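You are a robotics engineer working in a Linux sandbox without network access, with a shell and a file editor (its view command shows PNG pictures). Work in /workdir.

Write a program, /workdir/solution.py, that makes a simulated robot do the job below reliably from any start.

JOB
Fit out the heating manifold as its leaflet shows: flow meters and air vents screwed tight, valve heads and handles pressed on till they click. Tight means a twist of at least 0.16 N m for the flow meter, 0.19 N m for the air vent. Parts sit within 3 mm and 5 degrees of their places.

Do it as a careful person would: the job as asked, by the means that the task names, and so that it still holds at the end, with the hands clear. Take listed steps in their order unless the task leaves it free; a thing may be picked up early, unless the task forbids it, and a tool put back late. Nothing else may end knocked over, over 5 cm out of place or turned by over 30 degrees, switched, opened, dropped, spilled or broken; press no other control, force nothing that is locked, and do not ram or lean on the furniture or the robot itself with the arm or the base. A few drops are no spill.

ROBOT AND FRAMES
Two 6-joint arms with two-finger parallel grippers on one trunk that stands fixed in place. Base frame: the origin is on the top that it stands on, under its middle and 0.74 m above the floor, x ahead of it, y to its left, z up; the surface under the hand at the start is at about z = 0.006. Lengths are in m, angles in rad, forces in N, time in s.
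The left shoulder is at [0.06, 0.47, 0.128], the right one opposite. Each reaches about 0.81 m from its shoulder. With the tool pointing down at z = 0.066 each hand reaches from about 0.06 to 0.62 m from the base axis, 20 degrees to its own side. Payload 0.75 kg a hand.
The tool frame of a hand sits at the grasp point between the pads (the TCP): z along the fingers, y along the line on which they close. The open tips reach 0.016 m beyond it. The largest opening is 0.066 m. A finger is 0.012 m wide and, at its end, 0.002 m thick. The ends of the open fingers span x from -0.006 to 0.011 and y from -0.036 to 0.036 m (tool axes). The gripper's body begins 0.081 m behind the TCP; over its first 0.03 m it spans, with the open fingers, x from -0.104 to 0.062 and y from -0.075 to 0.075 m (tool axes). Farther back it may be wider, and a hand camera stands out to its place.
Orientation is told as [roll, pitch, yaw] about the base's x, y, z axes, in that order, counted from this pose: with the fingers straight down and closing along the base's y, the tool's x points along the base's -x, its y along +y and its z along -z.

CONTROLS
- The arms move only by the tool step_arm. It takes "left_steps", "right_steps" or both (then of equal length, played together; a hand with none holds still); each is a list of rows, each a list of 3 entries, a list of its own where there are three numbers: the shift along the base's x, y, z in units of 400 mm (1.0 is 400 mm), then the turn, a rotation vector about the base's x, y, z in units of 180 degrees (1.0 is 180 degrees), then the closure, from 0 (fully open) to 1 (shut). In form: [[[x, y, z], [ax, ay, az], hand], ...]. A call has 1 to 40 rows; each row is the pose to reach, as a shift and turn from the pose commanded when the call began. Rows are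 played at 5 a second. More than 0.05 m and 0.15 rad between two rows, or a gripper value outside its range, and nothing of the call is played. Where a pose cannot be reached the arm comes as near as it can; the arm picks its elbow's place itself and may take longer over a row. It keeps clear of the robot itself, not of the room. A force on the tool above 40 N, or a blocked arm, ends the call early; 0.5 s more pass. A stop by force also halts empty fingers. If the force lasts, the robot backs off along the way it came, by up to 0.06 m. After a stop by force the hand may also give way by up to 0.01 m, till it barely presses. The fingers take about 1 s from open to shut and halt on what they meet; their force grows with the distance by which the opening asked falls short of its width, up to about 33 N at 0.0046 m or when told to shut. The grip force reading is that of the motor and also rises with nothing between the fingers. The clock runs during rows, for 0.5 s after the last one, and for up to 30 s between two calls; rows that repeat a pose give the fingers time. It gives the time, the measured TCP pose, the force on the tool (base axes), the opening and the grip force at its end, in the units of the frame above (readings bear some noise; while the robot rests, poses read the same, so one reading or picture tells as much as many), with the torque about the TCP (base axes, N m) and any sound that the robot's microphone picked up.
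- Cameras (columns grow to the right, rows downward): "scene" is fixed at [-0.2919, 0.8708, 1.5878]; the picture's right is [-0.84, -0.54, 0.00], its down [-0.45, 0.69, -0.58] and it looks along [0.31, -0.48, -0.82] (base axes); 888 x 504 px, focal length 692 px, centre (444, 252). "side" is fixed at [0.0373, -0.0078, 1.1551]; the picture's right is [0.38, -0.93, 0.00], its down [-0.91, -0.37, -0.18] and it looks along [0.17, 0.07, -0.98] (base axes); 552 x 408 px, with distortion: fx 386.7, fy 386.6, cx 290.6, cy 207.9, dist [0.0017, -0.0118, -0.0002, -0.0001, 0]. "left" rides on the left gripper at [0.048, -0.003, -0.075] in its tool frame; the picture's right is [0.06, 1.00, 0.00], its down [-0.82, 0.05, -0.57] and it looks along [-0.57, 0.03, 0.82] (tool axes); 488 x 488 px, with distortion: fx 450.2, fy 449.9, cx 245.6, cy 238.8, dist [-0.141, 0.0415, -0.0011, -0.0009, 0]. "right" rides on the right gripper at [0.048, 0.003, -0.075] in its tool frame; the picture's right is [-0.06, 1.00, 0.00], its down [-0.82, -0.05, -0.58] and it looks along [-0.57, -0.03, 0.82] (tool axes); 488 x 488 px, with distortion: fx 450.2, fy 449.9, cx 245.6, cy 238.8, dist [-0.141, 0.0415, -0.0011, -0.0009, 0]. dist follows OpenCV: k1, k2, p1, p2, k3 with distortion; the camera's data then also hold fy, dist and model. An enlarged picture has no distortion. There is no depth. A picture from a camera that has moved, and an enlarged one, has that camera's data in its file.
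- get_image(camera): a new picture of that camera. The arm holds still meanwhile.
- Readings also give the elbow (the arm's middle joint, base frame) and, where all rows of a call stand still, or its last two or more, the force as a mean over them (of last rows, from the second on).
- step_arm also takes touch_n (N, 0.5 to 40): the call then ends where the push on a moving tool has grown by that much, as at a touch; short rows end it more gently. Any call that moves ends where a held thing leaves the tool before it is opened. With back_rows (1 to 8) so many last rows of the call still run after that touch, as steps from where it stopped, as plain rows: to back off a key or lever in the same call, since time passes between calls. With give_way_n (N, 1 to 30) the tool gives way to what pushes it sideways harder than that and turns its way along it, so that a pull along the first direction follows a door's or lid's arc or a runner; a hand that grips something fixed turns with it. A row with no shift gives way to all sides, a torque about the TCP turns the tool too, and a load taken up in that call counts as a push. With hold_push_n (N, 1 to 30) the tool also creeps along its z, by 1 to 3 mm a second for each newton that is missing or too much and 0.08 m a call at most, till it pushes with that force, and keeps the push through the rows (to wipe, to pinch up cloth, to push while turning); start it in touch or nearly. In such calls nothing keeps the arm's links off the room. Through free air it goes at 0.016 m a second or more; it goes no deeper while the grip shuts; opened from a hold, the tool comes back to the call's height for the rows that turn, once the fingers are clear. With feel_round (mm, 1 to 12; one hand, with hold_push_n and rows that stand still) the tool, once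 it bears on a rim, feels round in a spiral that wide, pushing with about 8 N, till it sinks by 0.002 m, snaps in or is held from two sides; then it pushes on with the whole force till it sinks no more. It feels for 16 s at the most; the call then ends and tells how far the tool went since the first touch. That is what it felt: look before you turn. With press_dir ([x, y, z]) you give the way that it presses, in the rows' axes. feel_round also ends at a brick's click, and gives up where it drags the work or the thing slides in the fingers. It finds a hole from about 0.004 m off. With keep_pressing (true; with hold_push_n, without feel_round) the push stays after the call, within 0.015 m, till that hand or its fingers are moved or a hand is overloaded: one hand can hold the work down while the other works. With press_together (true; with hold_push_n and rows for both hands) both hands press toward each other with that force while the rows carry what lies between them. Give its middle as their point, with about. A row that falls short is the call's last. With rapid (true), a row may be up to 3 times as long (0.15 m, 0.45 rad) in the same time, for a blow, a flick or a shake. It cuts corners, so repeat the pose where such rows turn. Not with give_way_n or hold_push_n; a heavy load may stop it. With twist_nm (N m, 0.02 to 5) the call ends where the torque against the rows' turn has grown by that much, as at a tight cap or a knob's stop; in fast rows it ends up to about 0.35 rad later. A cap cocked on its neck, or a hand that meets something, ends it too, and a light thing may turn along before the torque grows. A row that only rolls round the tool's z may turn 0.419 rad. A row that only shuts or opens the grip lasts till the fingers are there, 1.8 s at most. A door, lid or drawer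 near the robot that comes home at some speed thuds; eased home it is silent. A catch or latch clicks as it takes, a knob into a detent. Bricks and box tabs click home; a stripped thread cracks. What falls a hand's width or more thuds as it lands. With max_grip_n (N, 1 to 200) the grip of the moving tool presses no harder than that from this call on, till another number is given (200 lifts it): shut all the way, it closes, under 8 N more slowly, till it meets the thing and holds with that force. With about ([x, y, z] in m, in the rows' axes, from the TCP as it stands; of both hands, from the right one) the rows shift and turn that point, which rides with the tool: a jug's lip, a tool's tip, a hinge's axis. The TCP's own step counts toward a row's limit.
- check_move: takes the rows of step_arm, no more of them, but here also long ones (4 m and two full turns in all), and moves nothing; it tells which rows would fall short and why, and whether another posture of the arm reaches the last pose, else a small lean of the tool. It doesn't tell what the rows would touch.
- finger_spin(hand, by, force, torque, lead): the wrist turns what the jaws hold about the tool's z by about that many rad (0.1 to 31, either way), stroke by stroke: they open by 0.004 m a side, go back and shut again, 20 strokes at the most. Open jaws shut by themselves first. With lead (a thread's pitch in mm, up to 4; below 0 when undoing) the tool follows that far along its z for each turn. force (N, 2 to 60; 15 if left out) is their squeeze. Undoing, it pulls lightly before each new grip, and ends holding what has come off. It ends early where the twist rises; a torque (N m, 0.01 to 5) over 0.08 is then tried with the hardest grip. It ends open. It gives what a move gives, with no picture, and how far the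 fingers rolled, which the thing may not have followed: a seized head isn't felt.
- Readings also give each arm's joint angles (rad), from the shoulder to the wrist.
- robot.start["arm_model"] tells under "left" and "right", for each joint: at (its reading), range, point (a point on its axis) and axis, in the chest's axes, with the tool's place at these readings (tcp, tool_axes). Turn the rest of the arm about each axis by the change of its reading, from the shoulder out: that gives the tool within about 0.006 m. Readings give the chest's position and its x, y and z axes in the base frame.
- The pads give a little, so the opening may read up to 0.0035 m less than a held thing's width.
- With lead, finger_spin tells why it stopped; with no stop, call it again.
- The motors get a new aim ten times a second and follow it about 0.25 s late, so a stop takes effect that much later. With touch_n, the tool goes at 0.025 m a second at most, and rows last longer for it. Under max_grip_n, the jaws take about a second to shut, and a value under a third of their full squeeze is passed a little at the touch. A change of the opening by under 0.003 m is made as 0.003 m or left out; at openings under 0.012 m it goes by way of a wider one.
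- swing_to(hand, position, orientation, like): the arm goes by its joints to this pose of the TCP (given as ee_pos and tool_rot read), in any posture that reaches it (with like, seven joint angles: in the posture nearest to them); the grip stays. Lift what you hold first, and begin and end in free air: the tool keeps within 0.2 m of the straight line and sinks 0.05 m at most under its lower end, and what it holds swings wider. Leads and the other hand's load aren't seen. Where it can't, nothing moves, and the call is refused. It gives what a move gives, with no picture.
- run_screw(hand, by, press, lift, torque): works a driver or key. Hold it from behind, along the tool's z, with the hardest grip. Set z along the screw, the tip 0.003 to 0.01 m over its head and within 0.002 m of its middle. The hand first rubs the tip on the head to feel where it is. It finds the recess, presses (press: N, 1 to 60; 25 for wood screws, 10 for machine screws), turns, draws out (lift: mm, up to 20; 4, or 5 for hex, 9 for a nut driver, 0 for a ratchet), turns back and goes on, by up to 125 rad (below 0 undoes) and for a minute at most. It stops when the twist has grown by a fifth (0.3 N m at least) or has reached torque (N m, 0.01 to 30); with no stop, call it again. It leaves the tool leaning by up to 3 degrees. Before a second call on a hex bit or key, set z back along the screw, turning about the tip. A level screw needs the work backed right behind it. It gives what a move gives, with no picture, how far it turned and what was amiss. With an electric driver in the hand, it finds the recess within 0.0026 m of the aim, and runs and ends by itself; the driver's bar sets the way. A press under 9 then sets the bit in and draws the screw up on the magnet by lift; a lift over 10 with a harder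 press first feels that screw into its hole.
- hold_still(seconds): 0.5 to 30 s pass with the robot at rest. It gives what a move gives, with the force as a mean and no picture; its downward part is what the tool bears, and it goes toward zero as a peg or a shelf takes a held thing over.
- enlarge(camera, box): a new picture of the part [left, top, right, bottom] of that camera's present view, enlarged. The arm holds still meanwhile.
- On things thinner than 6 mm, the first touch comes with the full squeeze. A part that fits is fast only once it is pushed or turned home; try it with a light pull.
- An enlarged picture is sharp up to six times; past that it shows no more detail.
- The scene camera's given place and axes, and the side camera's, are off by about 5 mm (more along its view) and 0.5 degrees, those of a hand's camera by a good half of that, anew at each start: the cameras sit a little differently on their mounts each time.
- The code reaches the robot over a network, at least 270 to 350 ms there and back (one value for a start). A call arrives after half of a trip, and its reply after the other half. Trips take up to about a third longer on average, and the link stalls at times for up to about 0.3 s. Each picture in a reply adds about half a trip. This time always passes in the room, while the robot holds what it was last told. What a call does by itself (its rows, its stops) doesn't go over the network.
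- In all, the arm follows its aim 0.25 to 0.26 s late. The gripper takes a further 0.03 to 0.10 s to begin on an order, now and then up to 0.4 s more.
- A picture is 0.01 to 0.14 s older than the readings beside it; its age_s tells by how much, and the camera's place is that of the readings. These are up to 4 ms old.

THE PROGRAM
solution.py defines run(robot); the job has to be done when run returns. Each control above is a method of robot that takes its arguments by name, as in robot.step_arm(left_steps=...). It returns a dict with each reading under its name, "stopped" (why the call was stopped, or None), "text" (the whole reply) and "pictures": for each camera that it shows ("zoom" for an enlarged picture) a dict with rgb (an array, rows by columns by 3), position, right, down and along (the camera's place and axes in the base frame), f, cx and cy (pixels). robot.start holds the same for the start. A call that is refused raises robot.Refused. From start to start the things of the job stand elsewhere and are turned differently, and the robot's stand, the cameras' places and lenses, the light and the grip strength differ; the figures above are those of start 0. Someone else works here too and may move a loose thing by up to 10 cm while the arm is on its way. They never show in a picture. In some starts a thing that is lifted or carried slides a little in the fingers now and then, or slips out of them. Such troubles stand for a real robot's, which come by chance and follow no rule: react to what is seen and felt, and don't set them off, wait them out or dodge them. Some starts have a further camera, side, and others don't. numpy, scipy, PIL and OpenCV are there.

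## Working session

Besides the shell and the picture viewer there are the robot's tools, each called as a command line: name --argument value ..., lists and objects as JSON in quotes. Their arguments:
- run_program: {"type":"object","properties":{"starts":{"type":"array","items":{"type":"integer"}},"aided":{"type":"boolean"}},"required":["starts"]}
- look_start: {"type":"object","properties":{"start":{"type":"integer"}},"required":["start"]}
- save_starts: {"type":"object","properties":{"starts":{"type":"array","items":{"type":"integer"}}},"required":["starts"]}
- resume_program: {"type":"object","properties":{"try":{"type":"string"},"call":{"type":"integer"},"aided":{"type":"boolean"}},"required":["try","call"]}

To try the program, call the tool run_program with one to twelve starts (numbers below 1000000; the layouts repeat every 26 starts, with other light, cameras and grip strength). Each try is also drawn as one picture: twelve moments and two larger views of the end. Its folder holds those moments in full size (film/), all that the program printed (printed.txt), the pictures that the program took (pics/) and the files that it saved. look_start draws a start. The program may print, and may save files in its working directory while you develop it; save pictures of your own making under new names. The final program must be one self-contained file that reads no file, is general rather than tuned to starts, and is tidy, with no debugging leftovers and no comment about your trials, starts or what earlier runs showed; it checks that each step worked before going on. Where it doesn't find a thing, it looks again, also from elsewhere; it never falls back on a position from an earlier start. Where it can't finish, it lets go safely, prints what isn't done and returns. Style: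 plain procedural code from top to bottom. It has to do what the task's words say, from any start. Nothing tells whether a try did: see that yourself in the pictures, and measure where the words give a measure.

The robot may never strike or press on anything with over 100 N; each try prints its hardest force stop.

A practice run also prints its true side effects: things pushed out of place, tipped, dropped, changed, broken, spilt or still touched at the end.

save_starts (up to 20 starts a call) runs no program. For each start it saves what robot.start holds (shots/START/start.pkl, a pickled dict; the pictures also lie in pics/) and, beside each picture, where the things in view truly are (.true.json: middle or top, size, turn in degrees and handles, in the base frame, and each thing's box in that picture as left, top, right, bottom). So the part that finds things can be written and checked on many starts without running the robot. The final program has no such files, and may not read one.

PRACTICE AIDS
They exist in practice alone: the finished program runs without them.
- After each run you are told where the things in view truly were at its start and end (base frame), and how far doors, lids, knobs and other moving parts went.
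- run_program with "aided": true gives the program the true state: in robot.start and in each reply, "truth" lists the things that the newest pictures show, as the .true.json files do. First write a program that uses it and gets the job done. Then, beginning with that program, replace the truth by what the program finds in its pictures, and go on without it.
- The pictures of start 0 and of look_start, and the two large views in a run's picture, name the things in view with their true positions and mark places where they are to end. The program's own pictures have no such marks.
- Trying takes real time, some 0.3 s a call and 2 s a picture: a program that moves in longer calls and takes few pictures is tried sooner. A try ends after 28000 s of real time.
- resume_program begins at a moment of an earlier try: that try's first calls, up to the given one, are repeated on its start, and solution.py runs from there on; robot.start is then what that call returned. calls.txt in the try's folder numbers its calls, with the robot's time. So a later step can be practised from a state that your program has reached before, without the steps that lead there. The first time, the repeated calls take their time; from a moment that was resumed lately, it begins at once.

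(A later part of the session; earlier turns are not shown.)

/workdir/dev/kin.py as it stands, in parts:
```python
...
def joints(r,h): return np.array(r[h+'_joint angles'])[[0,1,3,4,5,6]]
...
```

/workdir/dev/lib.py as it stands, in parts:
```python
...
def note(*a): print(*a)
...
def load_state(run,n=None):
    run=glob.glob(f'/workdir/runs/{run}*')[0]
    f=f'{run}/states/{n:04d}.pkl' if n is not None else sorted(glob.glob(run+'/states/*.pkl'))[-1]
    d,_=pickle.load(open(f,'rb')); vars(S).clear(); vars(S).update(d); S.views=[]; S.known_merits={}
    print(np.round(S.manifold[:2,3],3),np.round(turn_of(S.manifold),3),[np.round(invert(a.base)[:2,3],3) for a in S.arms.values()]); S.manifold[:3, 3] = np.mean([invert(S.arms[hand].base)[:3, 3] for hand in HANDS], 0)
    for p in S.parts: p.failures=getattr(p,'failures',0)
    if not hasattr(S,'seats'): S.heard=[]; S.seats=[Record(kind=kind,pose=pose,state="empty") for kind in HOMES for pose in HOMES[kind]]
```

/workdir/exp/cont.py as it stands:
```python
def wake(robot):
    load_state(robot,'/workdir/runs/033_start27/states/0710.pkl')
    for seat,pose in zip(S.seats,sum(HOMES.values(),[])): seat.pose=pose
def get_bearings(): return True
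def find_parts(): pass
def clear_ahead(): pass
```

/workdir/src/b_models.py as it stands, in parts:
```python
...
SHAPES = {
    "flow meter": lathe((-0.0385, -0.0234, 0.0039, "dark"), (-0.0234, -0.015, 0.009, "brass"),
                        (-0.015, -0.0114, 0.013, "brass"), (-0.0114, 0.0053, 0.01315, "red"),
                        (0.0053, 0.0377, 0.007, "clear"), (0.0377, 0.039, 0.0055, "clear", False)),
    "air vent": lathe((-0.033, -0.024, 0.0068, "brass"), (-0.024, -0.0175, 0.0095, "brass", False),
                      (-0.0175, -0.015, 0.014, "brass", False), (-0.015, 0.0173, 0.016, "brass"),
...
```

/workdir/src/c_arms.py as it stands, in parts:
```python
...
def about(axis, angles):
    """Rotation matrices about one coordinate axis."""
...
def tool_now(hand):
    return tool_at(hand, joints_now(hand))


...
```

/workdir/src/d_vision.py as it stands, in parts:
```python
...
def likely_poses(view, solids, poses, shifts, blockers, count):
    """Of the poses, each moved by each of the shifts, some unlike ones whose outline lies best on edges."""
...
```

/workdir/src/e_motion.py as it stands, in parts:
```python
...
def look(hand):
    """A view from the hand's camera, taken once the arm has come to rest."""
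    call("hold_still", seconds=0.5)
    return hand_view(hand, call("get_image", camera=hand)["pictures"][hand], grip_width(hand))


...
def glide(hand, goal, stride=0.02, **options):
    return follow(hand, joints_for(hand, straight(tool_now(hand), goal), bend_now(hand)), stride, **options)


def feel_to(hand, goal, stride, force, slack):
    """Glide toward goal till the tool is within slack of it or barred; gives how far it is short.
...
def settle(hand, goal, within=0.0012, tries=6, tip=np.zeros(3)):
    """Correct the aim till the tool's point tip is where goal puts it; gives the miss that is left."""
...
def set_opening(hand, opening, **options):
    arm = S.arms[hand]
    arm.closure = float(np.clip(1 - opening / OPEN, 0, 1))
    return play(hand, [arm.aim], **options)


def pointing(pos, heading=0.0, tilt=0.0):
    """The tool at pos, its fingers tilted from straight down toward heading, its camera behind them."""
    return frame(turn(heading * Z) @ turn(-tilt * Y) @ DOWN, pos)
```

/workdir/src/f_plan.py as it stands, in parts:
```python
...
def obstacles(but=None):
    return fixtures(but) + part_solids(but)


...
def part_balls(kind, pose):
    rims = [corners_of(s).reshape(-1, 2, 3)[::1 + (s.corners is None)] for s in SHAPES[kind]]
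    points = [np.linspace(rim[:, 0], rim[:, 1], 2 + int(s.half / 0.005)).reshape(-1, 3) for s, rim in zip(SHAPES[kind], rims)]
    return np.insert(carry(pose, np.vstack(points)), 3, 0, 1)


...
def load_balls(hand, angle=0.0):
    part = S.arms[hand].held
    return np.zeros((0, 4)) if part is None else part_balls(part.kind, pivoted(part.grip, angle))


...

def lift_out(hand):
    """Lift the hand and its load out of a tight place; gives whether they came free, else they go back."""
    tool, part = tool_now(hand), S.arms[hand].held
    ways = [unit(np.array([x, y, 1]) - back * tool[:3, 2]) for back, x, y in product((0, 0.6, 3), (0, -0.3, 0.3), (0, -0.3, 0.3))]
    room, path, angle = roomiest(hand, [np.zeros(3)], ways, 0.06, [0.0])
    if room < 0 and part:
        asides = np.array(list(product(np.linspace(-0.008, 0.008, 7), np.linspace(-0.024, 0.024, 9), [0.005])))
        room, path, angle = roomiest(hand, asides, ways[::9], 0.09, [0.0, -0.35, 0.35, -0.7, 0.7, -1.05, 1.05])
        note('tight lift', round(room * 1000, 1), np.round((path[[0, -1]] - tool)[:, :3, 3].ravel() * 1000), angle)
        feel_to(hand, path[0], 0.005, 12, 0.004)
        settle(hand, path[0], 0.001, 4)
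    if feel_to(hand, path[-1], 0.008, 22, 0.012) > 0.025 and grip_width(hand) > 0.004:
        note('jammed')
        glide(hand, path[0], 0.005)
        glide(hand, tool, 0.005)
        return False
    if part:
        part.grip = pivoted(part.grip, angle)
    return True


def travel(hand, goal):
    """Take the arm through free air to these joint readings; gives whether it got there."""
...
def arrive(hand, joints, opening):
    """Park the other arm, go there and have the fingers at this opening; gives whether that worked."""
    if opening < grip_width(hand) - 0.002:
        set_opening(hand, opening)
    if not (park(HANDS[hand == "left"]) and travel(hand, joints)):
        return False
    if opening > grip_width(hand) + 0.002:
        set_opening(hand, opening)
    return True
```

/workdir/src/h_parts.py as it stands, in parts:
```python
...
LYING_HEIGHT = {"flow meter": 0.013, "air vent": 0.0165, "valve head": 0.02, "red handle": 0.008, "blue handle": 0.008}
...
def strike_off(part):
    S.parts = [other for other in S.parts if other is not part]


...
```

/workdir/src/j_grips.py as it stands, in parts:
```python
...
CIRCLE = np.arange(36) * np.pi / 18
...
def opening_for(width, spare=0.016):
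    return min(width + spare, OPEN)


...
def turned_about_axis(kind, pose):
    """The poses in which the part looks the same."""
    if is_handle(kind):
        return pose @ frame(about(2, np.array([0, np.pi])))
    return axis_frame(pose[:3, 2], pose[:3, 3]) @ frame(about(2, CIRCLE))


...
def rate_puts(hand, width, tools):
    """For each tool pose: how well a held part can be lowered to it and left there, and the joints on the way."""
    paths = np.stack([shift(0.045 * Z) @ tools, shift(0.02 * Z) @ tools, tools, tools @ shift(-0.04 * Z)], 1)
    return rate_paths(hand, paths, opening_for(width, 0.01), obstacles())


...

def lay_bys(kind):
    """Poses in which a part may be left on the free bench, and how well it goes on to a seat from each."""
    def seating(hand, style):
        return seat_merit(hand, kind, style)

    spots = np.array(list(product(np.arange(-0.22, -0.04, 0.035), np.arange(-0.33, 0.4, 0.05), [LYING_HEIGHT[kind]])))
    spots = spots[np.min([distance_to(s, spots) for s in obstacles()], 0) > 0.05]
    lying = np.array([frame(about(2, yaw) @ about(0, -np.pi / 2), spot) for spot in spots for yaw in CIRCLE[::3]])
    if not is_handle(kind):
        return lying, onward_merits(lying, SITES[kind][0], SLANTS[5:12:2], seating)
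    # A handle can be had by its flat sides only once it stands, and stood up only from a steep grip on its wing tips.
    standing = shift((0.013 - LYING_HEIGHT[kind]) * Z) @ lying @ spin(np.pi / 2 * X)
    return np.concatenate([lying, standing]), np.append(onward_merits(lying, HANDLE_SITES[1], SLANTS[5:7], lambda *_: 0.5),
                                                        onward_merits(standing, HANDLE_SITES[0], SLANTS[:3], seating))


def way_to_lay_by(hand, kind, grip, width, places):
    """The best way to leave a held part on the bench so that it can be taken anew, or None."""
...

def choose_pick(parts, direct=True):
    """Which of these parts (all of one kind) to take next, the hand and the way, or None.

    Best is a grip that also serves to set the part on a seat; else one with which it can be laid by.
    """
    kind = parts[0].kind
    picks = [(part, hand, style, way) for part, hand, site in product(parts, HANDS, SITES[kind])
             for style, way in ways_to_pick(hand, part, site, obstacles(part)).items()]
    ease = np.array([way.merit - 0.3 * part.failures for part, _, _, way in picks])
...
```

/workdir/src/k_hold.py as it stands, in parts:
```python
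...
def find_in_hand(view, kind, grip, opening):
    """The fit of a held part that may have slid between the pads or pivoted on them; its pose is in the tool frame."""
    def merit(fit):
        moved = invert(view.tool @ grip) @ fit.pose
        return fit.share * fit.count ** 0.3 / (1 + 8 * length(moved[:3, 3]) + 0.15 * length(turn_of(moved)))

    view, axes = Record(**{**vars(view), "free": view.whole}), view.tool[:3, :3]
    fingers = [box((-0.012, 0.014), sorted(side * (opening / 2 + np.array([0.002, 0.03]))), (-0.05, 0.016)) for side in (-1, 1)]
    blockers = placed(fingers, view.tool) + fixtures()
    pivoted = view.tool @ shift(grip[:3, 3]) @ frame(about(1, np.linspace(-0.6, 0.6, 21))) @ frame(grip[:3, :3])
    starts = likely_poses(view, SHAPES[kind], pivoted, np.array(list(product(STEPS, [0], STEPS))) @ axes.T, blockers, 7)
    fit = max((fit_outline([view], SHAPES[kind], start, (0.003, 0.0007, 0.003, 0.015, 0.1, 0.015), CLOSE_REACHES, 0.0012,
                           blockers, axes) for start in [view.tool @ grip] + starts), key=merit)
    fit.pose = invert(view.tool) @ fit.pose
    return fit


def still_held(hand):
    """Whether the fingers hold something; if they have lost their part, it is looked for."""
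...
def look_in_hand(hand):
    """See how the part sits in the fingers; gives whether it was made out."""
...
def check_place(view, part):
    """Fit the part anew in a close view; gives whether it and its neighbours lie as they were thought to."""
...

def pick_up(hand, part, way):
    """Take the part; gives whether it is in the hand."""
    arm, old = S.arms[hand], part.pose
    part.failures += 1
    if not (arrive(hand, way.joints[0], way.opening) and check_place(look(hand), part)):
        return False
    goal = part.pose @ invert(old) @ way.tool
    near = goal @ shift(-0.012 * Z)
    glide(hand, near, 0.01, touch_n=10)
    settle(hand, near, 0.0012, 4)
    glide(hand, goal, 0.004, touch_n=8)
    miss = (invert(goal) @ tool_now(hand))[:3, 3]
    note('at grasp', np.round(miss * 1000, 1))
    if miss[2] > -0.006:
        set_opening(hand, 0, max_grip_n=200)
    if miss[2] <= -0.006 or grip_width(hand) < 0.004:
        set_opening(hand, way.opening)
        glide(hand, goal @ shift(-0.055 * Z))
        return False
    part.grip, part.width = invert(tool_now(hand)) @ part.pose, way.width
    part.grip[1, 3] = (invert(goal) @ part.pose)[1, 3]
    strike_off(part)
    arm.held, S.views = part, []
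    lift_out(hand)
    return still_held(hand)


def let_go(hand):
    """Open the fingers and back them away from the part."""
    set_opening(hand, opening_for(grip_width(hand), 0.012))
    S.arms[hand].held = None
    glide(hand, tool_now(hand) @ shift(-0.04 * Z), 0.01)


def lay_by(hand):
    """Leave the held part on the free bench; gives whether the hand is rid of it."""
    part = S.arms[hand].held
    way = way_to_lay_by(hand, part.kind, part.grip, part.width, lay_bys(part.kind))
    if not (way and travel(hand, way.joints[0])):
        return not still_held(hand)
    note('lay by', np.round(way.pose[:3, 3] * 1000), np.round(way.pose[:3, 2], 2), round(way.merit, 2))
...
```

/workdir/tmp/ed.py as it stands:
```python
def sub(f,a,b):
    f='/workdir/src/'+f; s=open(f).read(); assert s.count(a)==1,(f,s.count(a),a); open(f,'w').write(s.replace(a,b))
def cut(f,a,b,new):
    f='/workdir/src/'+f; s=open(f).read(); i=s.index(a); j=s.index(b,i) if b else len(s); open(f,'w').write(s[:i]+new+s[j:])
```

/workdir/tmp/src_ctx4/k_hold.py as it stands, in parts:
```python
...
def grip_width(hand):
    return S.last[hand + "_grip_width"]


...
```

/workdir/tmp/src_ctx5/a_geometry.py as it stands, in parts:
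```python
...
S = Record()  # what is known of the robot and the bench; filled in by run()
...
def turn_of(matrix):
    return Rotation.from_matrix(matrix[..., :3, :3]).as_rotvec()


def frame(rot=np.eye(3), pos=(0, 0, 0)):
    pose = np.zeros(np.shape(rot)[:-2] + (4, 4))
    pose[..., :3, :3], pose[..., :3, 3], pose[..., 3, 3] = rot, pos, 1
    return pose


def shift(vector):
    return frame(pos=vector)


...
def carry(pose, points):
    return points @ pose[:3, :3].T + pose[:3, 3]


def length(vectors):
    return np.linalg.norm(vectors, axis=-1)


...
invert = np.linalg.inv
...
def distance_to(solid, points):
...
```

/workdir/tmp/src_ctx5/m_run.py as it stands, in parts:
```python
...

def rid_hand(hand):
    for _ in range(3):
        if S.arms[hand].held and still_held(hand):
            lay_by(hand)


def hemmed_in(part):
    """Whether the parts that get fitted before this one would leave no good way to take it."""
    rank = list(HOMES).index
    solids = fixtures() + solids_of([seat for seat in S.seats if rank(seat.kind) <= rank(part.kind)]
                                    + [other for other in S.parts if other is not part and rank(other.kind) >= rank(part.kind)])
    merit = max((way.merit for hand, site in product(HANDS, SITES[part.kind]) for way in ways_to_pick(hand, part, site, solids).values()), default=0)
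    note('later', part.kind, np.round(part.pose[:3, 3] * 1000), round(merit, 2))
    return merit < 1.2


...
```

```bash
cd /workdir && cat src/g_calib.py src/i_survey.py; cat dev/log.sh dev/raw.sh dev/cont.py dev/lib.py
```

```text
# ---------------------------------------------------------------- finding the manifold, gauging the arms

PARK = np.array([-0.3, -0.45, 1.6, 0, 1.7, -0.3])


def wake(robot):
    S.robot, S.last, S.arms, S.views, S.manifold = robot, robot.start, {}, [], None
    S.parts, S.heard, S.known_merits = [], [], {}  # the loose parts; the sounds so far
    S.last_seen = np.zeros(3)  # where a part that is missing was last seen
    S.seats = [Record(kind=kind, pose=pose, state="empty") for kind in HOMES for pose in HOMES[kind]]
    for hand in HANDS:
        mount = invert(read_pose(hand, robot.start)) @ camera_pose(robot.start["pictures"][hand])
        S.arms[hand] = Record(base=np.eye(4), offsets=np.zeros(6), told_mount=mount, mount=mount, doubt=0.005,
                              closure=0.0, way=np.zeros(6), trim=np.zeros(6), held=None, sightings=[], bench_tints=[], errors=np.zeros(18))


def spot_manifold(camera):
    """The manifold's pose in the robot's frame as a fixed camera shows it, or None."""
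    picture = call("get_image", camera=camera)["pictures"][camera]
    view = make_view(picture, camera_pose(picture))
    guesses = [frame(turn(yaw * Z), (x, y, 0))
               for x, y, yaw in product((0.28, 0.38), np.arange(-0.2, 0.31, 0.1), np.arange(-0.15, 0.16, 0.05))]
    fits = []
    for _, pose in slide_outline(view, MANIFOLD, guesses, 0.07 / view.pose[2, 3], 0.01, shrink=1)[:4]:
        start = frame(turn(turn_of(pose)[2] * Z), drop_onto(view, project(view, pose[:3, 3]), 0))
        fits.append(fit_outline([view], MANIFOLD, start, [0.02, 0.02, 1e-4, 0.01, 0.01, 0.05], (3, 2, 2), 0.006))
    best = max(fits, key=lambda fit: fit.share, default=None)
    return best.pose if best and best.share > 0.5 else None


def arm_with(hand, errors):
    """Base, joint offsets and camera mount that go with a set of errors."""
    arm = S.arms[hand]
    return (invert(S.manifold) @ shift(errors[:3]) @ spin(errors[3:6], shoulder(hand)), errors[6:12],
            nudged(arm.told_mount, errors[12:], np.eye(3)))


def sight_manifold(view, span):
    """Note where the manifold truly lies in this view; gives whether it was made out."""
    start, eye, axis = np.eye(4), view.pose[:3, 3], view.pose[:3, 2]
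    blockers = part_solids()
    if span:
        rolls = [spin(roll * axis, eye) for roll in np.arange(-int(span / 0.03), span / 0.03) * 0.02]
        start = (slide_outline(view, MANIFOLD, rolls, span, 0.005, blockers) or [(0, start)])[0][1]
    fit = fit_outline([view], MANIFOLD, start, [0.015] * 3 + [0.04] * 3, (10, 7, 5, 3, 2, 2), 0.004, blockers)
    note('sight', view.hand, round(fit.share, 2), fit.count, np.round(fit.pose[:3, 3] * 1000, 1), np.round(np.degrees(turn_of(fit.pose)), 2))
    if fit.share < 0.6 or fit.count < 250:
        return False
    spread = invert(fit.sureness) * 4 + np.diag([0.0003] * 3 + [0.002] * 3) ** 2
    S.arms[view.hand].sightings.append((view.joints, invert(view.pose) @ fit.pose, np.linalg.cholesky(invert(spread)).T))
    return True


def gauge(hand):
    """Fit the arm's errors to all of its sightings of the manifold."""
    arm = S.arms[hand]
    joints, seen, weights = map(np.array, zip(*arm.sightings))
    doubt = np.array([0.02, 0.02, 0.004, 0.004, 0.004, 0.02, 0.002, 0.015, 0.015, 0.05, 0.05, 0.06] + [0.003] * 3 + [0.005] * 3)

    def misfit(scaled):
        base, offsets, mount = arm_with(hand, scaled * doubt)
        poses = base @ linkage(hand, joints + offsets)[0] @ mount @ seen
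        return np.append(weights @ np.hstack([poses[:, :3, 3], turn_of(poses)])[..., None], scaled)

    result = least_squares(misfit, arm.errors / doubt, loss="soft_l1", f_scale=2)
    arm.errors = result.x * doubt
    arm.base, arm.offsets, arm.mount = arm_with(hand, arm.errors)
    return np.sqrt(np.mean(result.fun[:-18] ** 2))


def viewpoint(hand, target, distance, heading, tilt):
    """The tool pose from which the hand's camera sees target in the free part of its picture."""
    pose = pointing(np.zeros(3), heading, tilt)
    camera = pose @ S.arms[hand].mount
    return shift(target - carry(camera, distance * unit(np.array([0, -0.1, 1])))) @ pose


def calibrate(hand):
    """Look at the manifold from many sides and fit the arm's errors; gives whether that worked."""
    arm = S.arms[hand]
    foot = carry(arm.base, shoulder(hand))
    poses = np.array([viewpoint(hand, np.array([0, y, 0.06]), distance, np.arctan2(y - foot[1], -foot[0]) + heading, tilt)
                      for y, distance, heading, tilt in product((-0.19, -0.1, 0, 0.09), (0.22, 0.3, 0.36),
                                                                np.linspace(-1.8, 1.8, 9), (-0.45, -0.1, 0.25))])
    joints = joints_for(hand, poses)
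    joints = joints[reachable(joints) & (joints[:, 4] > 0.6) & (joints[:, 2] > 0.65) & (clearance(hand, joints, OPEN, obstacles(), far=0.06) > 0.055)]
    chosen = [joints[length((joints - np.median(joints, 0))).argmin()]]
    while len(chosen) < 16:
        chosen.append(joints[length((joints[:, None] - chosen) * [2, 1.5, 1.5, 1.5, 1.5, 0.7]).min(1).argmax()])
    for batch in (chosen[:9], chosen[9:]):
        while batch and len(arm.sightings) < 9:
            nearest = int(np.argmin(np.abs(np.array(batch) - joints_now(hand)).max(1))) if arm.sightings else 0
            if arrive(hand, batch.pop(nearest), OPEN):
                view = look(hand)
                S.views.append(view)
                if sight_manifold(view, 0.2 if len(arm.sightings) < 3 else 0.06):
                    misfit = gauge(hand)
                    note('gauge', round(misfit, 2), np.round(arm.errors[:3] * 1000, 1), np.round(np.degrees(arm.errors[3:12]), 2), np.round(arm.errors[12:15] * 1000, 1), np.round(np.degrees(arm.errors[15:]), 2))
    arm.doubt = 0.0015
    for view in S.views:
        view.pose = tool_at(view.hand, view.joints) @ S.arms[view.hand].mount
    return len(arm.sightings) >= 6


# ---------------------------------------------------------------- looking over the bench

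def bench_cells():
    """Points at a part's height all over the bench where a part may lie."""
    cells = np.array(list(product(np.arange(-0.34, 0.27, 0.02), np.arange(-0.44, 0.53, 0.02), [0.0])))
    cells[:, 2] = 0.018 + np.max([2 * s.half * (distance_to(s, cells) < 0.001) for s in MANIFOLD[:2]], 0)
    return cells[np.min([distance_to(s, cells) for s in fixtures()], 0) > 0.008]


def cells_shown(pose, cells, solids):
    """Which cells a hand's camera at this pose shows well, clear of its open fingers."""
    local = (cells - pose[:3, 3]) @ pose[:3, :3]
    u, v = np.abs(local[:, 0] / local[:, 2]), local[:, 1] / local[:, 2]
    shown = ((local[:, 2] > 0.1) & (length(local) < 0.52) & (np.abs(v) < 0.47)
             & ((u < 0.2 + 0.25 * np.maximum(v, 0)) | (v < -0.36) & (u < 0.45))
             & (unit(pose[:3, 3] - cells)[:, 2] > 0.7))
    shown[shown] = ~hidden(solids, pose[:3, 3], cells[shown])
    return shown


def survey_stations(hand, cells):
    """Postures high over the bench, and the cells that each shows."""
    poses = []
    for swing_angle, reach, tilt, roll in product(np.linspace(-0.1, 1.28, 9), (0.2, 0.29, 0.38, 0.46), (-0.45, -0.1, 0.3),
                                                  (-2.8, -1.5, 0, 1.5, 2.8)):
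        heading = SIDE[hand] * swing_angle
        wrist = shoulder(hand) + reach * turn(heading * Z) @ X + (0.43 - 0.3 * reach) * Z
        poses.append(pointing(wrist, heading, tilt) @ spin(roll * Z) @ shift(HAND * Z))
    joints = solve_linkage(hand, np.array(poses), 1)
    joints = joints[reachable(joints) & (joints[:, 2] > 0.6) & (clearance(hand, joints, OPEN, obstacles()) > 0.04)]
    solids = [s for s in obstacles() if max(s.radius, s.half) > 0.02]
    return joints, np.array([cells_shown(pose, cells, solids) for pose in tool_at(hand, joints) @ S.arms[hand].mount])


def look_from(hand, joints):
    """Go there and look; gives the view, or None."""
    if not arrive(hand, joints, OPEN):
        return None
    S.views.append(look(hand))
    return S.views[-1]


def empty_seats(kind):
    return [seat for seat in S.seats if seat.kind == kind and seat.state == "empty"]


def all_found():
    return all(sum(part.kind == kind for part in S.parts) >= len(empty_seats(kind)) for kind in HOMES)


def survey():
    """Look over the bench, first where it has been seen least, till all loose parts are accounted for."""
    solids = obstacles()
    seen = sum((cells_shown(view.pose, S.cells, solids) for view in S.views), np.zeros(len(S.cells)))
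    for hand, least in zip(HANDS[::-1] * 3, (25, 25, 4, 4, 1, 1)):
        if all_found():
            break
        joints, shown = survey_stations(hand, S.cells)
        own = np.where(carry(S.manifold, S.cells)[:, 1] * SIDE[hand] < 0.03, 1, 0.3)
        for _ in range(10):
            gain = shown @ (0.25 ** seen * own) / (1 + 0.1 * np.abs(joints - joints_now(hand)).max(1))
            best = gain.argmax()
            if gain[best] < least or all_found():
                break
            view = look_from(hand, joints[best])
            if view:
                notice([view])
                seen += shown[best]
            shown[best] = False


def stations_for(hand, target, distances=(0.19, 0.24), margin=0.025):
    """Postures from which the hand's camera has a clear sight of target, and its directions from there."""
    poses = np.array([viewpoint(hand, target, distance, heading, tilt)
                      for distance, heading, tilt in product(distances, np.arange(-np.pi, np.pi, np.pi / 12), (-0.6, -0.3, 0, 0.3))])
    joints = joints_for(hand, poses)
    joints = joints[reachable(joints) & (joints[:, 2] > 0.55) & (joints[:, 4] > 0.5)]
    joints = joints[clearance(hand, joints, OPEN, obstacles()) > margin]
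    eyes, solids = (tool_at(hand, joints) @ S.arms[hand].mount)[:, :3, 3], fixtures()
    round_about = target + 0.018 * np.array([X, -X, Y, -Y, Z])
    sight = np.array([1 - hidden(solids, eye, round_about).mean() for eye in eyes])
    return joints, unit(eyes - target), sight


def get_bearings():
    """Find the manifold, gauge both arms on it, and find the leaflet; gives whether all that worked."""
    for hand in HANDS:
        swing(hand, PARK)
    cameras = [camera for camera in ("scene", "side") if camera in S.robot.start["pictures"]] * 2
    S.manifold = next((pose for pose in map(spot_manifold, cameras) if pose is not None), None)
    if S.manifold is None:
        return False
    S.leaflet = shift((0.09, 0.03, 0))  # as near as it can stand, till it has been seen
    for hand in HANDS:
        S.arms[hand].base = invert(S.manifold)
    for hand in HANDS:
        if not calibrate(hand):
            return False
        joints, directions, _ = stations_for(hand, np.array([0.07, 0.03 - 0.2 * SIDE[hand], 0.09]), (0.25, 0.3), 0.04)
        if len(joints):
            look_from(hand, joints[(directions @ unit(np.array([-0.6, 0, 0.8]))).argmax()])
    S.manifold[:3, 3] = np.mean([invert(S.arms[hand].base)[:3, 3] for hand in HANDS], 0)
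    S.leaflet = spot_leaflet()
    note('leaflet', S.leaflet[:2, 3], turn_of(S.leaflet)[2])
    S.cells = bench_cells()
    return True


def find_parts():
    for view in S.views:
        weigh_tints(view)
    notice(S.views)
    survey()
    checkpoint('surveyed')


#!/bin/bash
# log.sh RUNPREFIX [from] [to] [pattern-to-drop]
f=$(ls -d /workdir/runs/$1* | head -1)/log.txt
grep -v '  > ' $f | grep -v checkpoint | awk -F'[][]' -v a=${2:-0} -v b=${3:-99999} '$2>=a && $2<=b' | grep -Ev "\] (${4:-sight|gauge})" | sed 's/  */ /g; s/\[ /[/g; s/ \]/]/g' | cut -c1-150 | awk '{k=$1 $2 $3; if (seen[k]++<1 || $2=="found") print}'
#!/bin/bash
f=$(ls -d /workdir/runs/$1* | head -1)/log.txt
grep -v checkpoint $f | awk -F'[][]' -v a=${2:-0} -v b=${3:-99999} '$2>=a && $2<=b' | sed 's/  */ /g; s/\[ /[/g; s/ \]/]/g' | cut -c1-${4:-170} | awk '{k=$1 $2 $3; if (seen[k]++<2) print}'
"""cont.py RUN CALL: builds a solution that goes on from a 'next' checkpoint"""
import sys,glob,subprocess
run=glob.glob(f'/workdir/runs/{sys.argv[1]}*')[0]
open('/workdir/exp/cont.py','w').write(f'''def wake(robot):
    load_state(robot,'{run}/states/{int(sys.argv[2]):04d}.pkl')
    for seat,pose in zip(S.seats,sum(HOMES.values(),[])): seat.pose=pose
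def get_bearings(): return True
def find_parts(): pass
{'' if len(sys.argv)>3 else 'def clear_ahead(): pass'}
''')
subprocess.run(['python3','/workdir/build.py','cont']); print(run)
import glob,pickle,sys,os,json,time
for _f in sorted(glob.glob('/workdir/src/[a-w]_*.py')): exec(compile(open(_f).read(),_f,'exec'))
np.set_printoptions(precision=4,suppress=True,linewidth=220)
def note(*a): print(*a)
def checkpoint(*a): pass
def load_view(f,keep_arms=False):
    hand,pic,opening,d=pickle.load(open(f,'rb')); pic['rgb']=cv2.imdecode(pic['rgb'],1)
    if keep_arms: d.pop('arms')
    vars(S).update(d); return hand_view(hand,pic,opening)
def load_pic(f):
    p=json.load(open(f[:-4]+'.json'))
    for k in ('position','right','down','along','dist'):
        if k in p: p[k]=np.array(p[k],float)
    p['rgb']=cv2.imread(f)[...,::-1].copy(); return p
def canvas(view,k=1):
    im=view.rgb[...,::-1].copy(); e=view.free&~(cv2.erode(view.free.astype('u1'),np.ones((3,3)))>0); im[e]=(255,0,255)
    return cv2.resize(im,None,fx=k,fy=k,interpolation=cv2.INTER_CUBIC)
def draw(im,view,solids,col=(0,255,0),step=0.0015,blockers=()):
    k=im.shape[0]/view.rgb.shape[0]
    for u in seen_outline(view,solids,list(blockers),step)[1]:
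        a,b=int(round((u[1]+.5)*k-.5)),int(round((u[0]+.5)*k-.5)); im[a:a+1+(k>2),b:b+1+(k>2)]=col
    return im
def sheet(ims,cols,out,h=None):
    h=h or ims[0].shape[0]; ims=[cv2.resize(i,(int(i.shape[1]*h/i.shape[0]),h),interpolation=cv2.INTER_AREA) if i.shape[0]!=h else i for i in ims]
    w=max(i.shape[1] for i in ims); ims=[np.pad(i,((0,0),(0,w-i.shape[1]),(0,0))) for i in ims]
    while len(ims)%cols: ims.append(np.zeros_like(ims[0]))
    cv2.imwrite(out,np.vstack([np.hstack(ims[i:i+cols]) for i in range(0,len(ims),cols)]))
def label(im,t): cv2.putText(im,str(t),(4,16),0,0.55,(0,0,0),3); cv2.putText(im,str(t),(4,16),0,0.55,(0,255,255),1); return im
def load_state(run,n=None):
    run=glob.glob(f'/workdir/runs/{run}*')[0]
    f=f'{run}/states/{n:04d}.pkl' if n is not None else sorted(glob.glob(run+'/states/*.pkl'))[-1]
    d,_=pickle.load(open(f,'rb')); vars(S).clear(); vars(S).update(d); S.views=[]; S.known_merits={}
    print(np.round(S.manifold[:2,3],3),np.round(turn_of(S.manifold),3),[np.round(invert(a.base)[:2,3],3) for a in S.arms.values()]); S.manifold[:3, 3] = np.mean([invert(S.arms[hand].base)[:3, 3] for hand in HANDS], 0)
    for p in S.parts: p.failures=getattr(p,'failures',0)
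    if not hasattr(S,'seats'): S.heard=[]; S.seats=[Record(kind=kind,pose=pose,state="empty") for kind in HOMES for pose in HOMES[kind]]
```

```bash
cd /workdir && dev/log.sh 035_start31 0 9999 'sight|gauge|twist|found|later|pressed|top|screw' | head -60; echo; dev/log.sh 035_start33 0 9999 'sight|gauge|twist|found|pressed|top|screw' | head -30
```

```text
[64] leaflet [0.168 -0.01] 0.048
[67] pinch air vent [-3. -69. 29.] right 2.16 [-5. -67. 55.] [0. -1. 0. 0. 0. -1.] 0.046 0.06
[71] close 0.46 393 2.63 18.6 [-0.3 0. -0.3] [2.3 -0.6 0.7]
[74] at grasp [0.3 0.1 -2.3]
[78] in hand 0.38 650 d [-0.9 0.2 -2.1] [8.5 2.3 -3.4] at [-2.5 -77.1 82.1] [10.5 55.3]
[79] lay by [-220. -280. 16.] [0.5 0.87 0.] 5.82
[81] in hand 0.46 646 d [-0.3 -0.2 0.7] [0.3 0.1 0.] at [-218.4 -278.2 61.] [29. 49.4]
[85] laid [-0.7 -0.2 4.1]
[87] choose flow meter [-99. -45. 14.] [0.81 0.59 0.08] left 0.0266 [1.44 1. 0.002 0.012] pick 0.92 seat -9 total 1.63 11
[92] close 0.63 254 1.79 12.6 [0.5 -0.7 0.1] [0.1 -0.1 -0.9]
[95] at grasp [-1.2 0.6 -0.2]
[99] in hand 0.59 395 d [0.3 -0. -1.1] [-0. 4.2 -0.3] at [-114.8 -45.9 67.5] [45.4 34.]
[100] lay by [-150. 220. 13.] [1. -0. 0.] 5.91
[102] in hand 0.51 394 d [-0.2 0. 0.1] [0. 0.9 0.1] at [-152.6 218.9 58.5] [57.3 -0.3]
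[106] laid [0.6 -1.1 1.]
[108] pinch flow meter [118. -14. 12.] right 2.0 [104. -24. 28.] [0. -1. 0. 0.12 0. -0.99] 0.057 0.066
[113] close 0.68 310 1.78 13.9 [-0.4 -0.6 0.8] [-0.6 0.2 -0.]
[119] at grasp [-0.8 0.5 -2.3]
[123] in hand 0.59 512 d [-0.1 -0.5 -0.8] [-0. 0. 0.3] at [135.7 -14.6 77.8] [-15.5 -55.2]
[274] pinch flow meter [-93. -158. 13.] right 2.8 [-104. -144. 23.] [-0.17 -0.98 0. 0.12 -0.02 -0.99] 0.048 0.06
[279] close 0.59 288 1.48 14.6 [-0.3 0.2 -0.4] [-0. -0. -1.1]
[282] at grasp [0.5 -1. -0.3]
[286] in hand 0.56 409 d [0.4 0.9 0.3] [2.3 -1. -0.4] at [-92.8 -161. 69.5] [12.7 -55.8]
[287] lay by [-150. -130. 13.] [-0. -1. 0.] 5.81
[289] in hand 0.55 400 d [-0.1 0.3 -0.2] [-1. 0.4 -0.1] at [-146. -131.1 63.9] [0.4 -57.3]
[293] laid [0.7 1.5 0.9]
[605] choose flow meter [-149. 219. 13.] [1. -0. 0.] left 0.0266 [1.178 1. 0.003 0.008] pick 1.87 seat 1.77 total 3.64 65
[609] close 0.66 244 1.52 12.6 [-0.7 0.7 0.2] [0. 0.4 0.]
[612] at grasp [0.5 0.3 -0.7]
[616] in hand 0.55 391 d [0.8 -0.1 -1.9] [-0.1 0.7 -0.2] at [-150.8 219.8 72.2] [57.3 0.2]
[619] in hand 0.58 404 d [-2.2 0.1 2.9] [-0.1 -1. -0.1] at [40.5 -77. 171.1] [-0.8 -1.3]
[619] to seat [0.045 -0.075] 1.63 [0.74 0.93 0.82 1.2 1.29 1.49]
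[622] in hand 0.56 404 d [-0.1 0. 0.] [-0. -0.1 -0.1] at [43.7 -74.4 156.] [-0.1 -0.5]
[631] above [-0.2 -0.6 8.9]
[633] touch [0. -0.3 5.2]
[635] in hand 0.58 383 d [-0.2 0. 0.4] [0. 1.4 0.1] at [44.7 -75.6 134.3] [0.3 1.6]
[637] felt [0.1 -0.4 -1.8]
[639] in hand 0.64 354 d [0.4 0. -0.] [-0.1 -3.2 -0.1] at [45. -75.5 127.6] [-0.5 -0.4]
[639] rests [0. -0.5 -1.4]
[646] on seat 0.71 303 [-0.1 -0.3 4.6] [0.2 -0.1 0.]
[683] SEAT flow meter fast
[843] choose flow meter [-181. -198. 14.] [0.52 -0.86 -0.02] right 0.0266 [1.047 1. 0.004 0.008] pick 1.62 seat 1.66 total 3.28 47
[848] close 0.66 235 1.97 11.5 [0.6 0.5 0.5] [-0.4 -0.2 0.7]
[851] at grasp [0.5 -1.2 -0.3]
[854] lost ['thud']
[1016] choose flow meter [-149. -128. 13.] [-0. -1. 0.] right 0.0266 [1.178 1. 0.004 0.012] pick 1.66 seat 1.46 total 3.12 30
[1021] close 0.62 241 1.82 12.2 [-0.9 1.6 -0.2] [0.2 -0. 1.3]
[1024] at grasp [2. 0. 0.1]
[1028] in hand 0.5 413 d [-0.2 -0. 0.3] [0. -0.6 0.1] at [-153.7 -130. 68.3] [1.2 -57.3]
[1031] in hand 0.6 415 d [-0.3 0. 0.4] [-0. 0.1 -0.] at [42.1 -22.7 175.5] [-0.4 0.]
[1031] to seat [0.045 -0.025] 1.24 [0.64 0.39 1.82 1.62 0.85 1.01]
[1034] in hand 0.59 413 d [0. 0. 0.] [-0. -0. -0.1] at [44.3 -23.7 160.4] [-0.6 0.1]
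[1042] above [0.5 -0.3 6.4]
[1043] touch [-0.1 0.8 1.3]
[1045] in hand 0.58 369 d [-0. -0.1 0.] [0.1 0.3 0.2] at [44.7 -23.9 129.9] [-0.5 -0.5]
[1045] rests [-0.3 1.1 0.9]
[1047] no route right [0.5665 0.3106 1.883 1.5606 0.914 1.0134] [0.9288 0.5609 0.9302 -0.001 1.4588 -1.3603]
[1047] SEAT flow meter loose

[70] leaflet [0.178 0.018] 0.008
[123] later air vent [8. -57. 29.] 0
[123] later blue handle [13. 236. 8.] 1.34
[123] pinch air vent [8. -57. 29.] right 2.19 [4. -57. 40.] [0. -1. 0. 0.12 0. -0.99] 0.033 0.04
[127] close 0.58 237 2.09 13.2 [-0.1 0.4 -0.8] [-0. -0.1 -0.4]
[132] at grasp [0.4 -1.4 -1.2]
[136] in hand 0.42 379 d [-1.9 0.2 5.3] [0.3 -3.9 -0.4] at [3.2 -60.9 58.7] [-56.8 3.7]
[136] no route right [1.0348 0.5208 1.3532 -0.1943 1.2026 -2.0931] [1.2296 0.2247 1.8312 0.1875 1.0436 1.5468]
[136] later blue handle [13. 236. 8.] 1.34
```

```bash
cd /workdir && cp -r src tmp/src_ctx6 && cat > tmp/e1.py <<'EOF'
exec(open('/workdir/tmp/ed.py').read())
# ---- k_hold
cut('k_hold.py','def lift_out(hand):','def pick_up(','')
sub('k_hold.py','''    pivoted = view.tool @ shift(grip[:3, 3]) @ frame(about(1, np.linspace(-0.6, 0.6, 21))) @ frame(grip[:3, :3])
    starts = likely_poses(view, SHAPES[kind], pivoted,''','''    swung = view.tool @ shift(grip[:3, 3]) @ frame(about(1, np.linspace(-0.6, 0.6, 21))) @ frame(grip[:3, :3])
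    starts = likely_poses(view, SHAPES[kind], swung,''')
cut('k_hold.py','def pick_up(',None,'''def pick_up(hand, part, way):
    """Take the part; gives whether it is in the hand."""
    arm, old = S.arms[hand], part.pose
    part.failures += 1
    if not (arrive(hand, way.joints[0], way.opening) and check_place(look(hand), part)):
        return False
    goal = part.pose @ invert(old) @ way.tool
    near = goal @ shift(-0.012 * Z)
    if feel_to(hand, near, 0.01, 10, 0.004) < 0.008:
        settle(hand, near, 0.0012, 4)
        feel_to(hand, goal, 0.004, 8, 0.003)
    miss = (invert(goal) @ tool_now(hand))[:3, 3]
    note('at grasp', np.round(miss * 1000, 1))
    if miss[2] > -0.006:
        set_opening(hand, 0, max_grip_n=200)
    if miss[2] > -0.006 and grip_width(hand) > 0.004:
        part.grip, part.width = invert(tool_now(hand)) @ part.pose, way.width
        part.grip[1, 3] = (invert(goal) @ part.pose)[1, 3]
        strike_off(part)
        arm.held, S.views = part, []
        if lift_out(hand):
            return still_held(hand)
        arm.held = None
        S.parts.append(part)
    set_opening(hand, way.opening)
    glide(hand, goal @ shift(-0.055 * Z), 0.01)
    return False


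def let_go(hand):
    """Open the fingers and back them away from the part."""
    set_opening(hand, opening_for(grip_width(hand), 0.012))
    S.arms[hand].held = None
    glide(hand, tool_now(hand) @ shift(-0.04 * Z), 0.01)


def set_down(hand, goal):
    """Lower the held part till it touches the bench, which should be with the tool at goal."""
    if feel_to(hand, shift(0.012 * Z) @ goal, 0.008, 5, 0.006) < 0.006:
        settle(hand, shift(0.008 * Z) @ goal, 0.002, 2)
        feel_to(hand, shift(-0.003 * Z) @ goal, 0.003, 3, 0.006)
    S.last_seen = (tool_now(hand) @ S.arms[hand].held.grip)[:3, 3]


def lay_by(hand):
    """Leave the held part on the free bench so that it can be taken anew."""
    part = S.arms[hand].held
    way = way_to_lay_by(hand, part.kind, part.grip, part.width, lay_bys(part.kind))
    if not (way and travel(hand, way.joints[0])):
        return
    note('lay by', np.round(way.pose[:3, 3] * 1000), np.round(way.pose[:3, 2], 2), round(way.merit, 2))
    look_in_hand(hand)
    if still_held(hand):
        goal = min(way.pose @ invert(turned_about_axis(part.kind, part.grip)), key=lambda tool: length(turn_of(tool @ invert(way.tool))))
        if length(turn_of(goal @ invert(way.tool))) > 0.25:
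            note('lay by anew')
            return
        set_down(hand, goal)
        pose = tool_now(hand) @ invert(goal) @ way.pose
        note('laid', np.round((pose - way.pose)[:3, 3] * 1000, 1))
        part.pose = frame(about(2, turn_of(pose @ invert(way.pose))[2]) @ way.pose[:3, :3], (*pose[:2, 3], way.pose[2, 3]))
        part.failures = 0
        S.parts.append(part)
        let_go(hand)


def rid_hand(hand):
    """Free the hand of its part: lay it by, else set it down any way up, else lower it where it is."""
    arm = S.arms[hand]
    for _ in range(2):
        if arm.held and still_held(hand):
            lay_by(hand)
    if arm.held and still_held(hand):
        way = way_to_set_down(hand)
        note('set down', way and np.round(way.tool[:3, 3] * 1000))
        if way and travel(hand, way.joints[0]):
            set_down(hand, way.tool)
        else:
            tool = tool_now(hand)
            set_down(hand, shift(-carry(tool, load_balls(hand)[:, :3])[:, 2].min() * Z) @ tool)
        let_go(hand)
''')
cut('m_run.py','def rid_hand(hand):','def hemmed_in(','')
# ---- j_grips
sub('j_grips.py','''def lay_bys(kind):
''','''def free_spots(kind):
    """Places spread over the bench where there is room for the part to lie."""
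    spots = np.array(list(product(np.arange(-0.26, 0.13, 0.02), np.arange(-0.4, 0.45, 0.02), [LYING_HEIGHT[kind]])))
    room = np.min([distance_to(s, spots) for s in obstacles()], 0) - length(part_balls(kind, np.eye(4))[:, :3]).max()
    worth, chosen = np.minimum(room, 0.025) - 0.05 * length(spots - [-0.14, 0, 0]), []
    for i in np.argsort(-worth):
        if room[i] > 0.008 and all(length(spots[i] - other) > 0.035 for other in chosen):
            chosen.append(spots[i])
    return np.array(chosen[:70])


def lay_bys(kind):
''')
sub('j_grips.py','''    spots = np.array(list(product(np.arange(-0.22, -0.04, 0.035), np.arange(-0.33, 0.4, 0.05), [LYING_HEIGHT[kind]])))
    spots = spots[np.min([distance_to(s, spots) for s in obstacles()], 0) > 0.05]
    lying = np.array([frame(about(2, yaw) @ about(0, -np.pi / 2), spot) for spot in spots for yaw in CIRCLE[::3]])
''','''    lying = np.array([frame(about(2, yaw) @ about(0, -np.pi / 2), spot) for spot in free_spots(kind) for yaw in CIRCLE[::3]])
''')
sub('j_grips.py','''def choose_pick(''','''def way_to_set_down(hand):
    """For a held part that cannot be laid flat: the way to set it on the bench as low as may be, or None."""
    part, cloud, tools = S.arms[hand].held, load_balls(hand)[:, :3], []
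    for spot, heading, tilt in product(free_spots(part.kind), CIRCLE[::4], (-0.8, -0.4, 0, 0.4, 0.8)):
        tool = pointing(np.zeros(3), heading, tilt)
        tools.append(shift((spot - carry(tool, part.grip[:3, 3])) * [1, 1, 0] - carry(tool, cloud)[:, 2].min() * Z) @ tool)
    merits, postures = rate_puts(hand, part.width, np.array(tools))
    best = np.where(merits > 0, merits + 4 - 60 * (np.array(tools) @ part.grip)[:, 2, 3], -9).argmax()
    return Record(joints=postures[best], tool=tools[best]) if merits[best] > 0 else None


def choose_pick(''')
# ---- f_plan
sub('f_plan.py','''    """Park the other arm, go there and have the fingers at this opening; gives whether that worked."""
''','''    """Park the other arm, go there and have the empty fingers at this opening; gives whether that worked."""
    if S.arms[hand].held:
        return False
''')
EOF
python3 tmp/e1.py && cat > tmp/t1.py <<'EOF'
exec(open('/workdir/dev/lib.py').read())
load_state('035_start31',123)
hand='right'; part=S.arms[hand].held
print(part.kind,part.grip,part.width)
for p in S.parts: print(p.kind,np.round(p.pose[:3,3]*1000))
t=time.time(); sp=free_spots(part.kind); print(len(sp),np.round(sp[:,:2]*100).astype(int).tolist(),time.time()-t)
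t=time.time(); pl=lay_bys(part.kind); print(time.time()-t,(pl[1]>0).sum())
t=time.time(); w=way_to_lay_by(hand,part.kind,part.grip,part.width,pl); print(w,time.time()-t)
t=time.time(); w=way_to_set_down(hand); print(w,time.time()-t)
EOF
python3 tmp/t1.py
```

```text
[ 0.343 -0.004] [ 0.002 -0.007  0.001] [array([ 0.342, -0.005]), array([ 0.343, -0.004])]
flow meter [[ 0.9488  0.1545 -0.2755  0.0134]
 [ 0.2758  0.02    0.961  -0.0101]
 [ 0.154  -0.9878 -0.0236  0.0185]
 [ 0.      0.      0.      1.    ]] 0.057048121726909
valve head [ -1. 306.  21.]
valve head [ 64. 263.  21.]
valve head [ 36. 395.  21.]
air vent [-169.  -38.   17.]
valve head [-201.  101.   20.]
flow meter [ -93. -158.   13.]
flow meter [-181. -198.   14.]
red handle [-260.  263.    8.]
blue handle [-86. 280.   7.]
air vent [-221. -280.   16.]
flow meter [-149.  219.   13.]
27 [[-24, -10], [-26, 18], [-26, -14], [-14, 4], [-26, -20], [-16, -12], [-18, 32], [-14, 36], [-10, 38], [-6, 38], [-20, -10], [-22, 2], [-10, 42], [-6, 42], [12, 34], [12, 44], [-22, 18], [-18, 28], [-16, -32], [12, -22], [12, 38], [-16, -36], [12, -26], [-10, 34], [12, -30], [12, -34], [-14, 40]] 0.010793924331665039
1.0075595378875732 247
namespace(merit=np.float64(5.893313502221173), joints=array([[0.4249, 0.4132, 1.5094, 0.018 , 1.2327, 2.212 ],
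       [0.425 , 0.4451, 1.547 , 0.0186, 1.1632, 2.2104],
       [0.4251, 0.4742, 1.5719, 0.0192, 1.1092, 2.2091],
       [0.4233, 0.4209, 1.5147, 0.018 , 1.2197, 2.21  ]]), tool=array([[ 0.242 ,  0.9701, -0.0205,  0.127 ],
       [ 0.9702, -0.2418,  0.0118, -0.2757],
       [ 0.0065, -0.0227, -0.9997,  0.0312],
       [ 0.    ,  0.    ,  0.    ,  1.    ]]), pose=array([[-0.5  ,  0.   ,  0.866,  0.12 ],
       [-0.866, -0.   , -0.5  , -0.26 ],
       [ 0.   , -1.   ,  0.   ,  0.013],
       [ 0.   ,  0.   ,  0.   ,  1.   ]])) 0.02278614044189453
namespace(joints=array([[ 1.2354,  0.0947,  1.9768, -0.0004,  1.0672, -2.2777],
       [ 1.2357,  0.1384,  2.0146, -0.0002,  0.9858, -2.2779],
       [ 1.2359,  0.1777,  2.04  , -0.    ,  0.921 , -2.278 ],
       [ 1.2354,  0.103 ,  1.9849, -0.0004,  1.0509, -2.2778]]), tool=array([[ 0.9397,  0.342 ,  0.    , -0.1691],
       [ 0.342 , -0.9397,  0.    , -0.1341],
       [ 0.    ,  0.    , -1.    ,  0.0318],
       [ 0.    ,  0.    ,  0.    ,  1.    ]])) 0.17181849479675293
```

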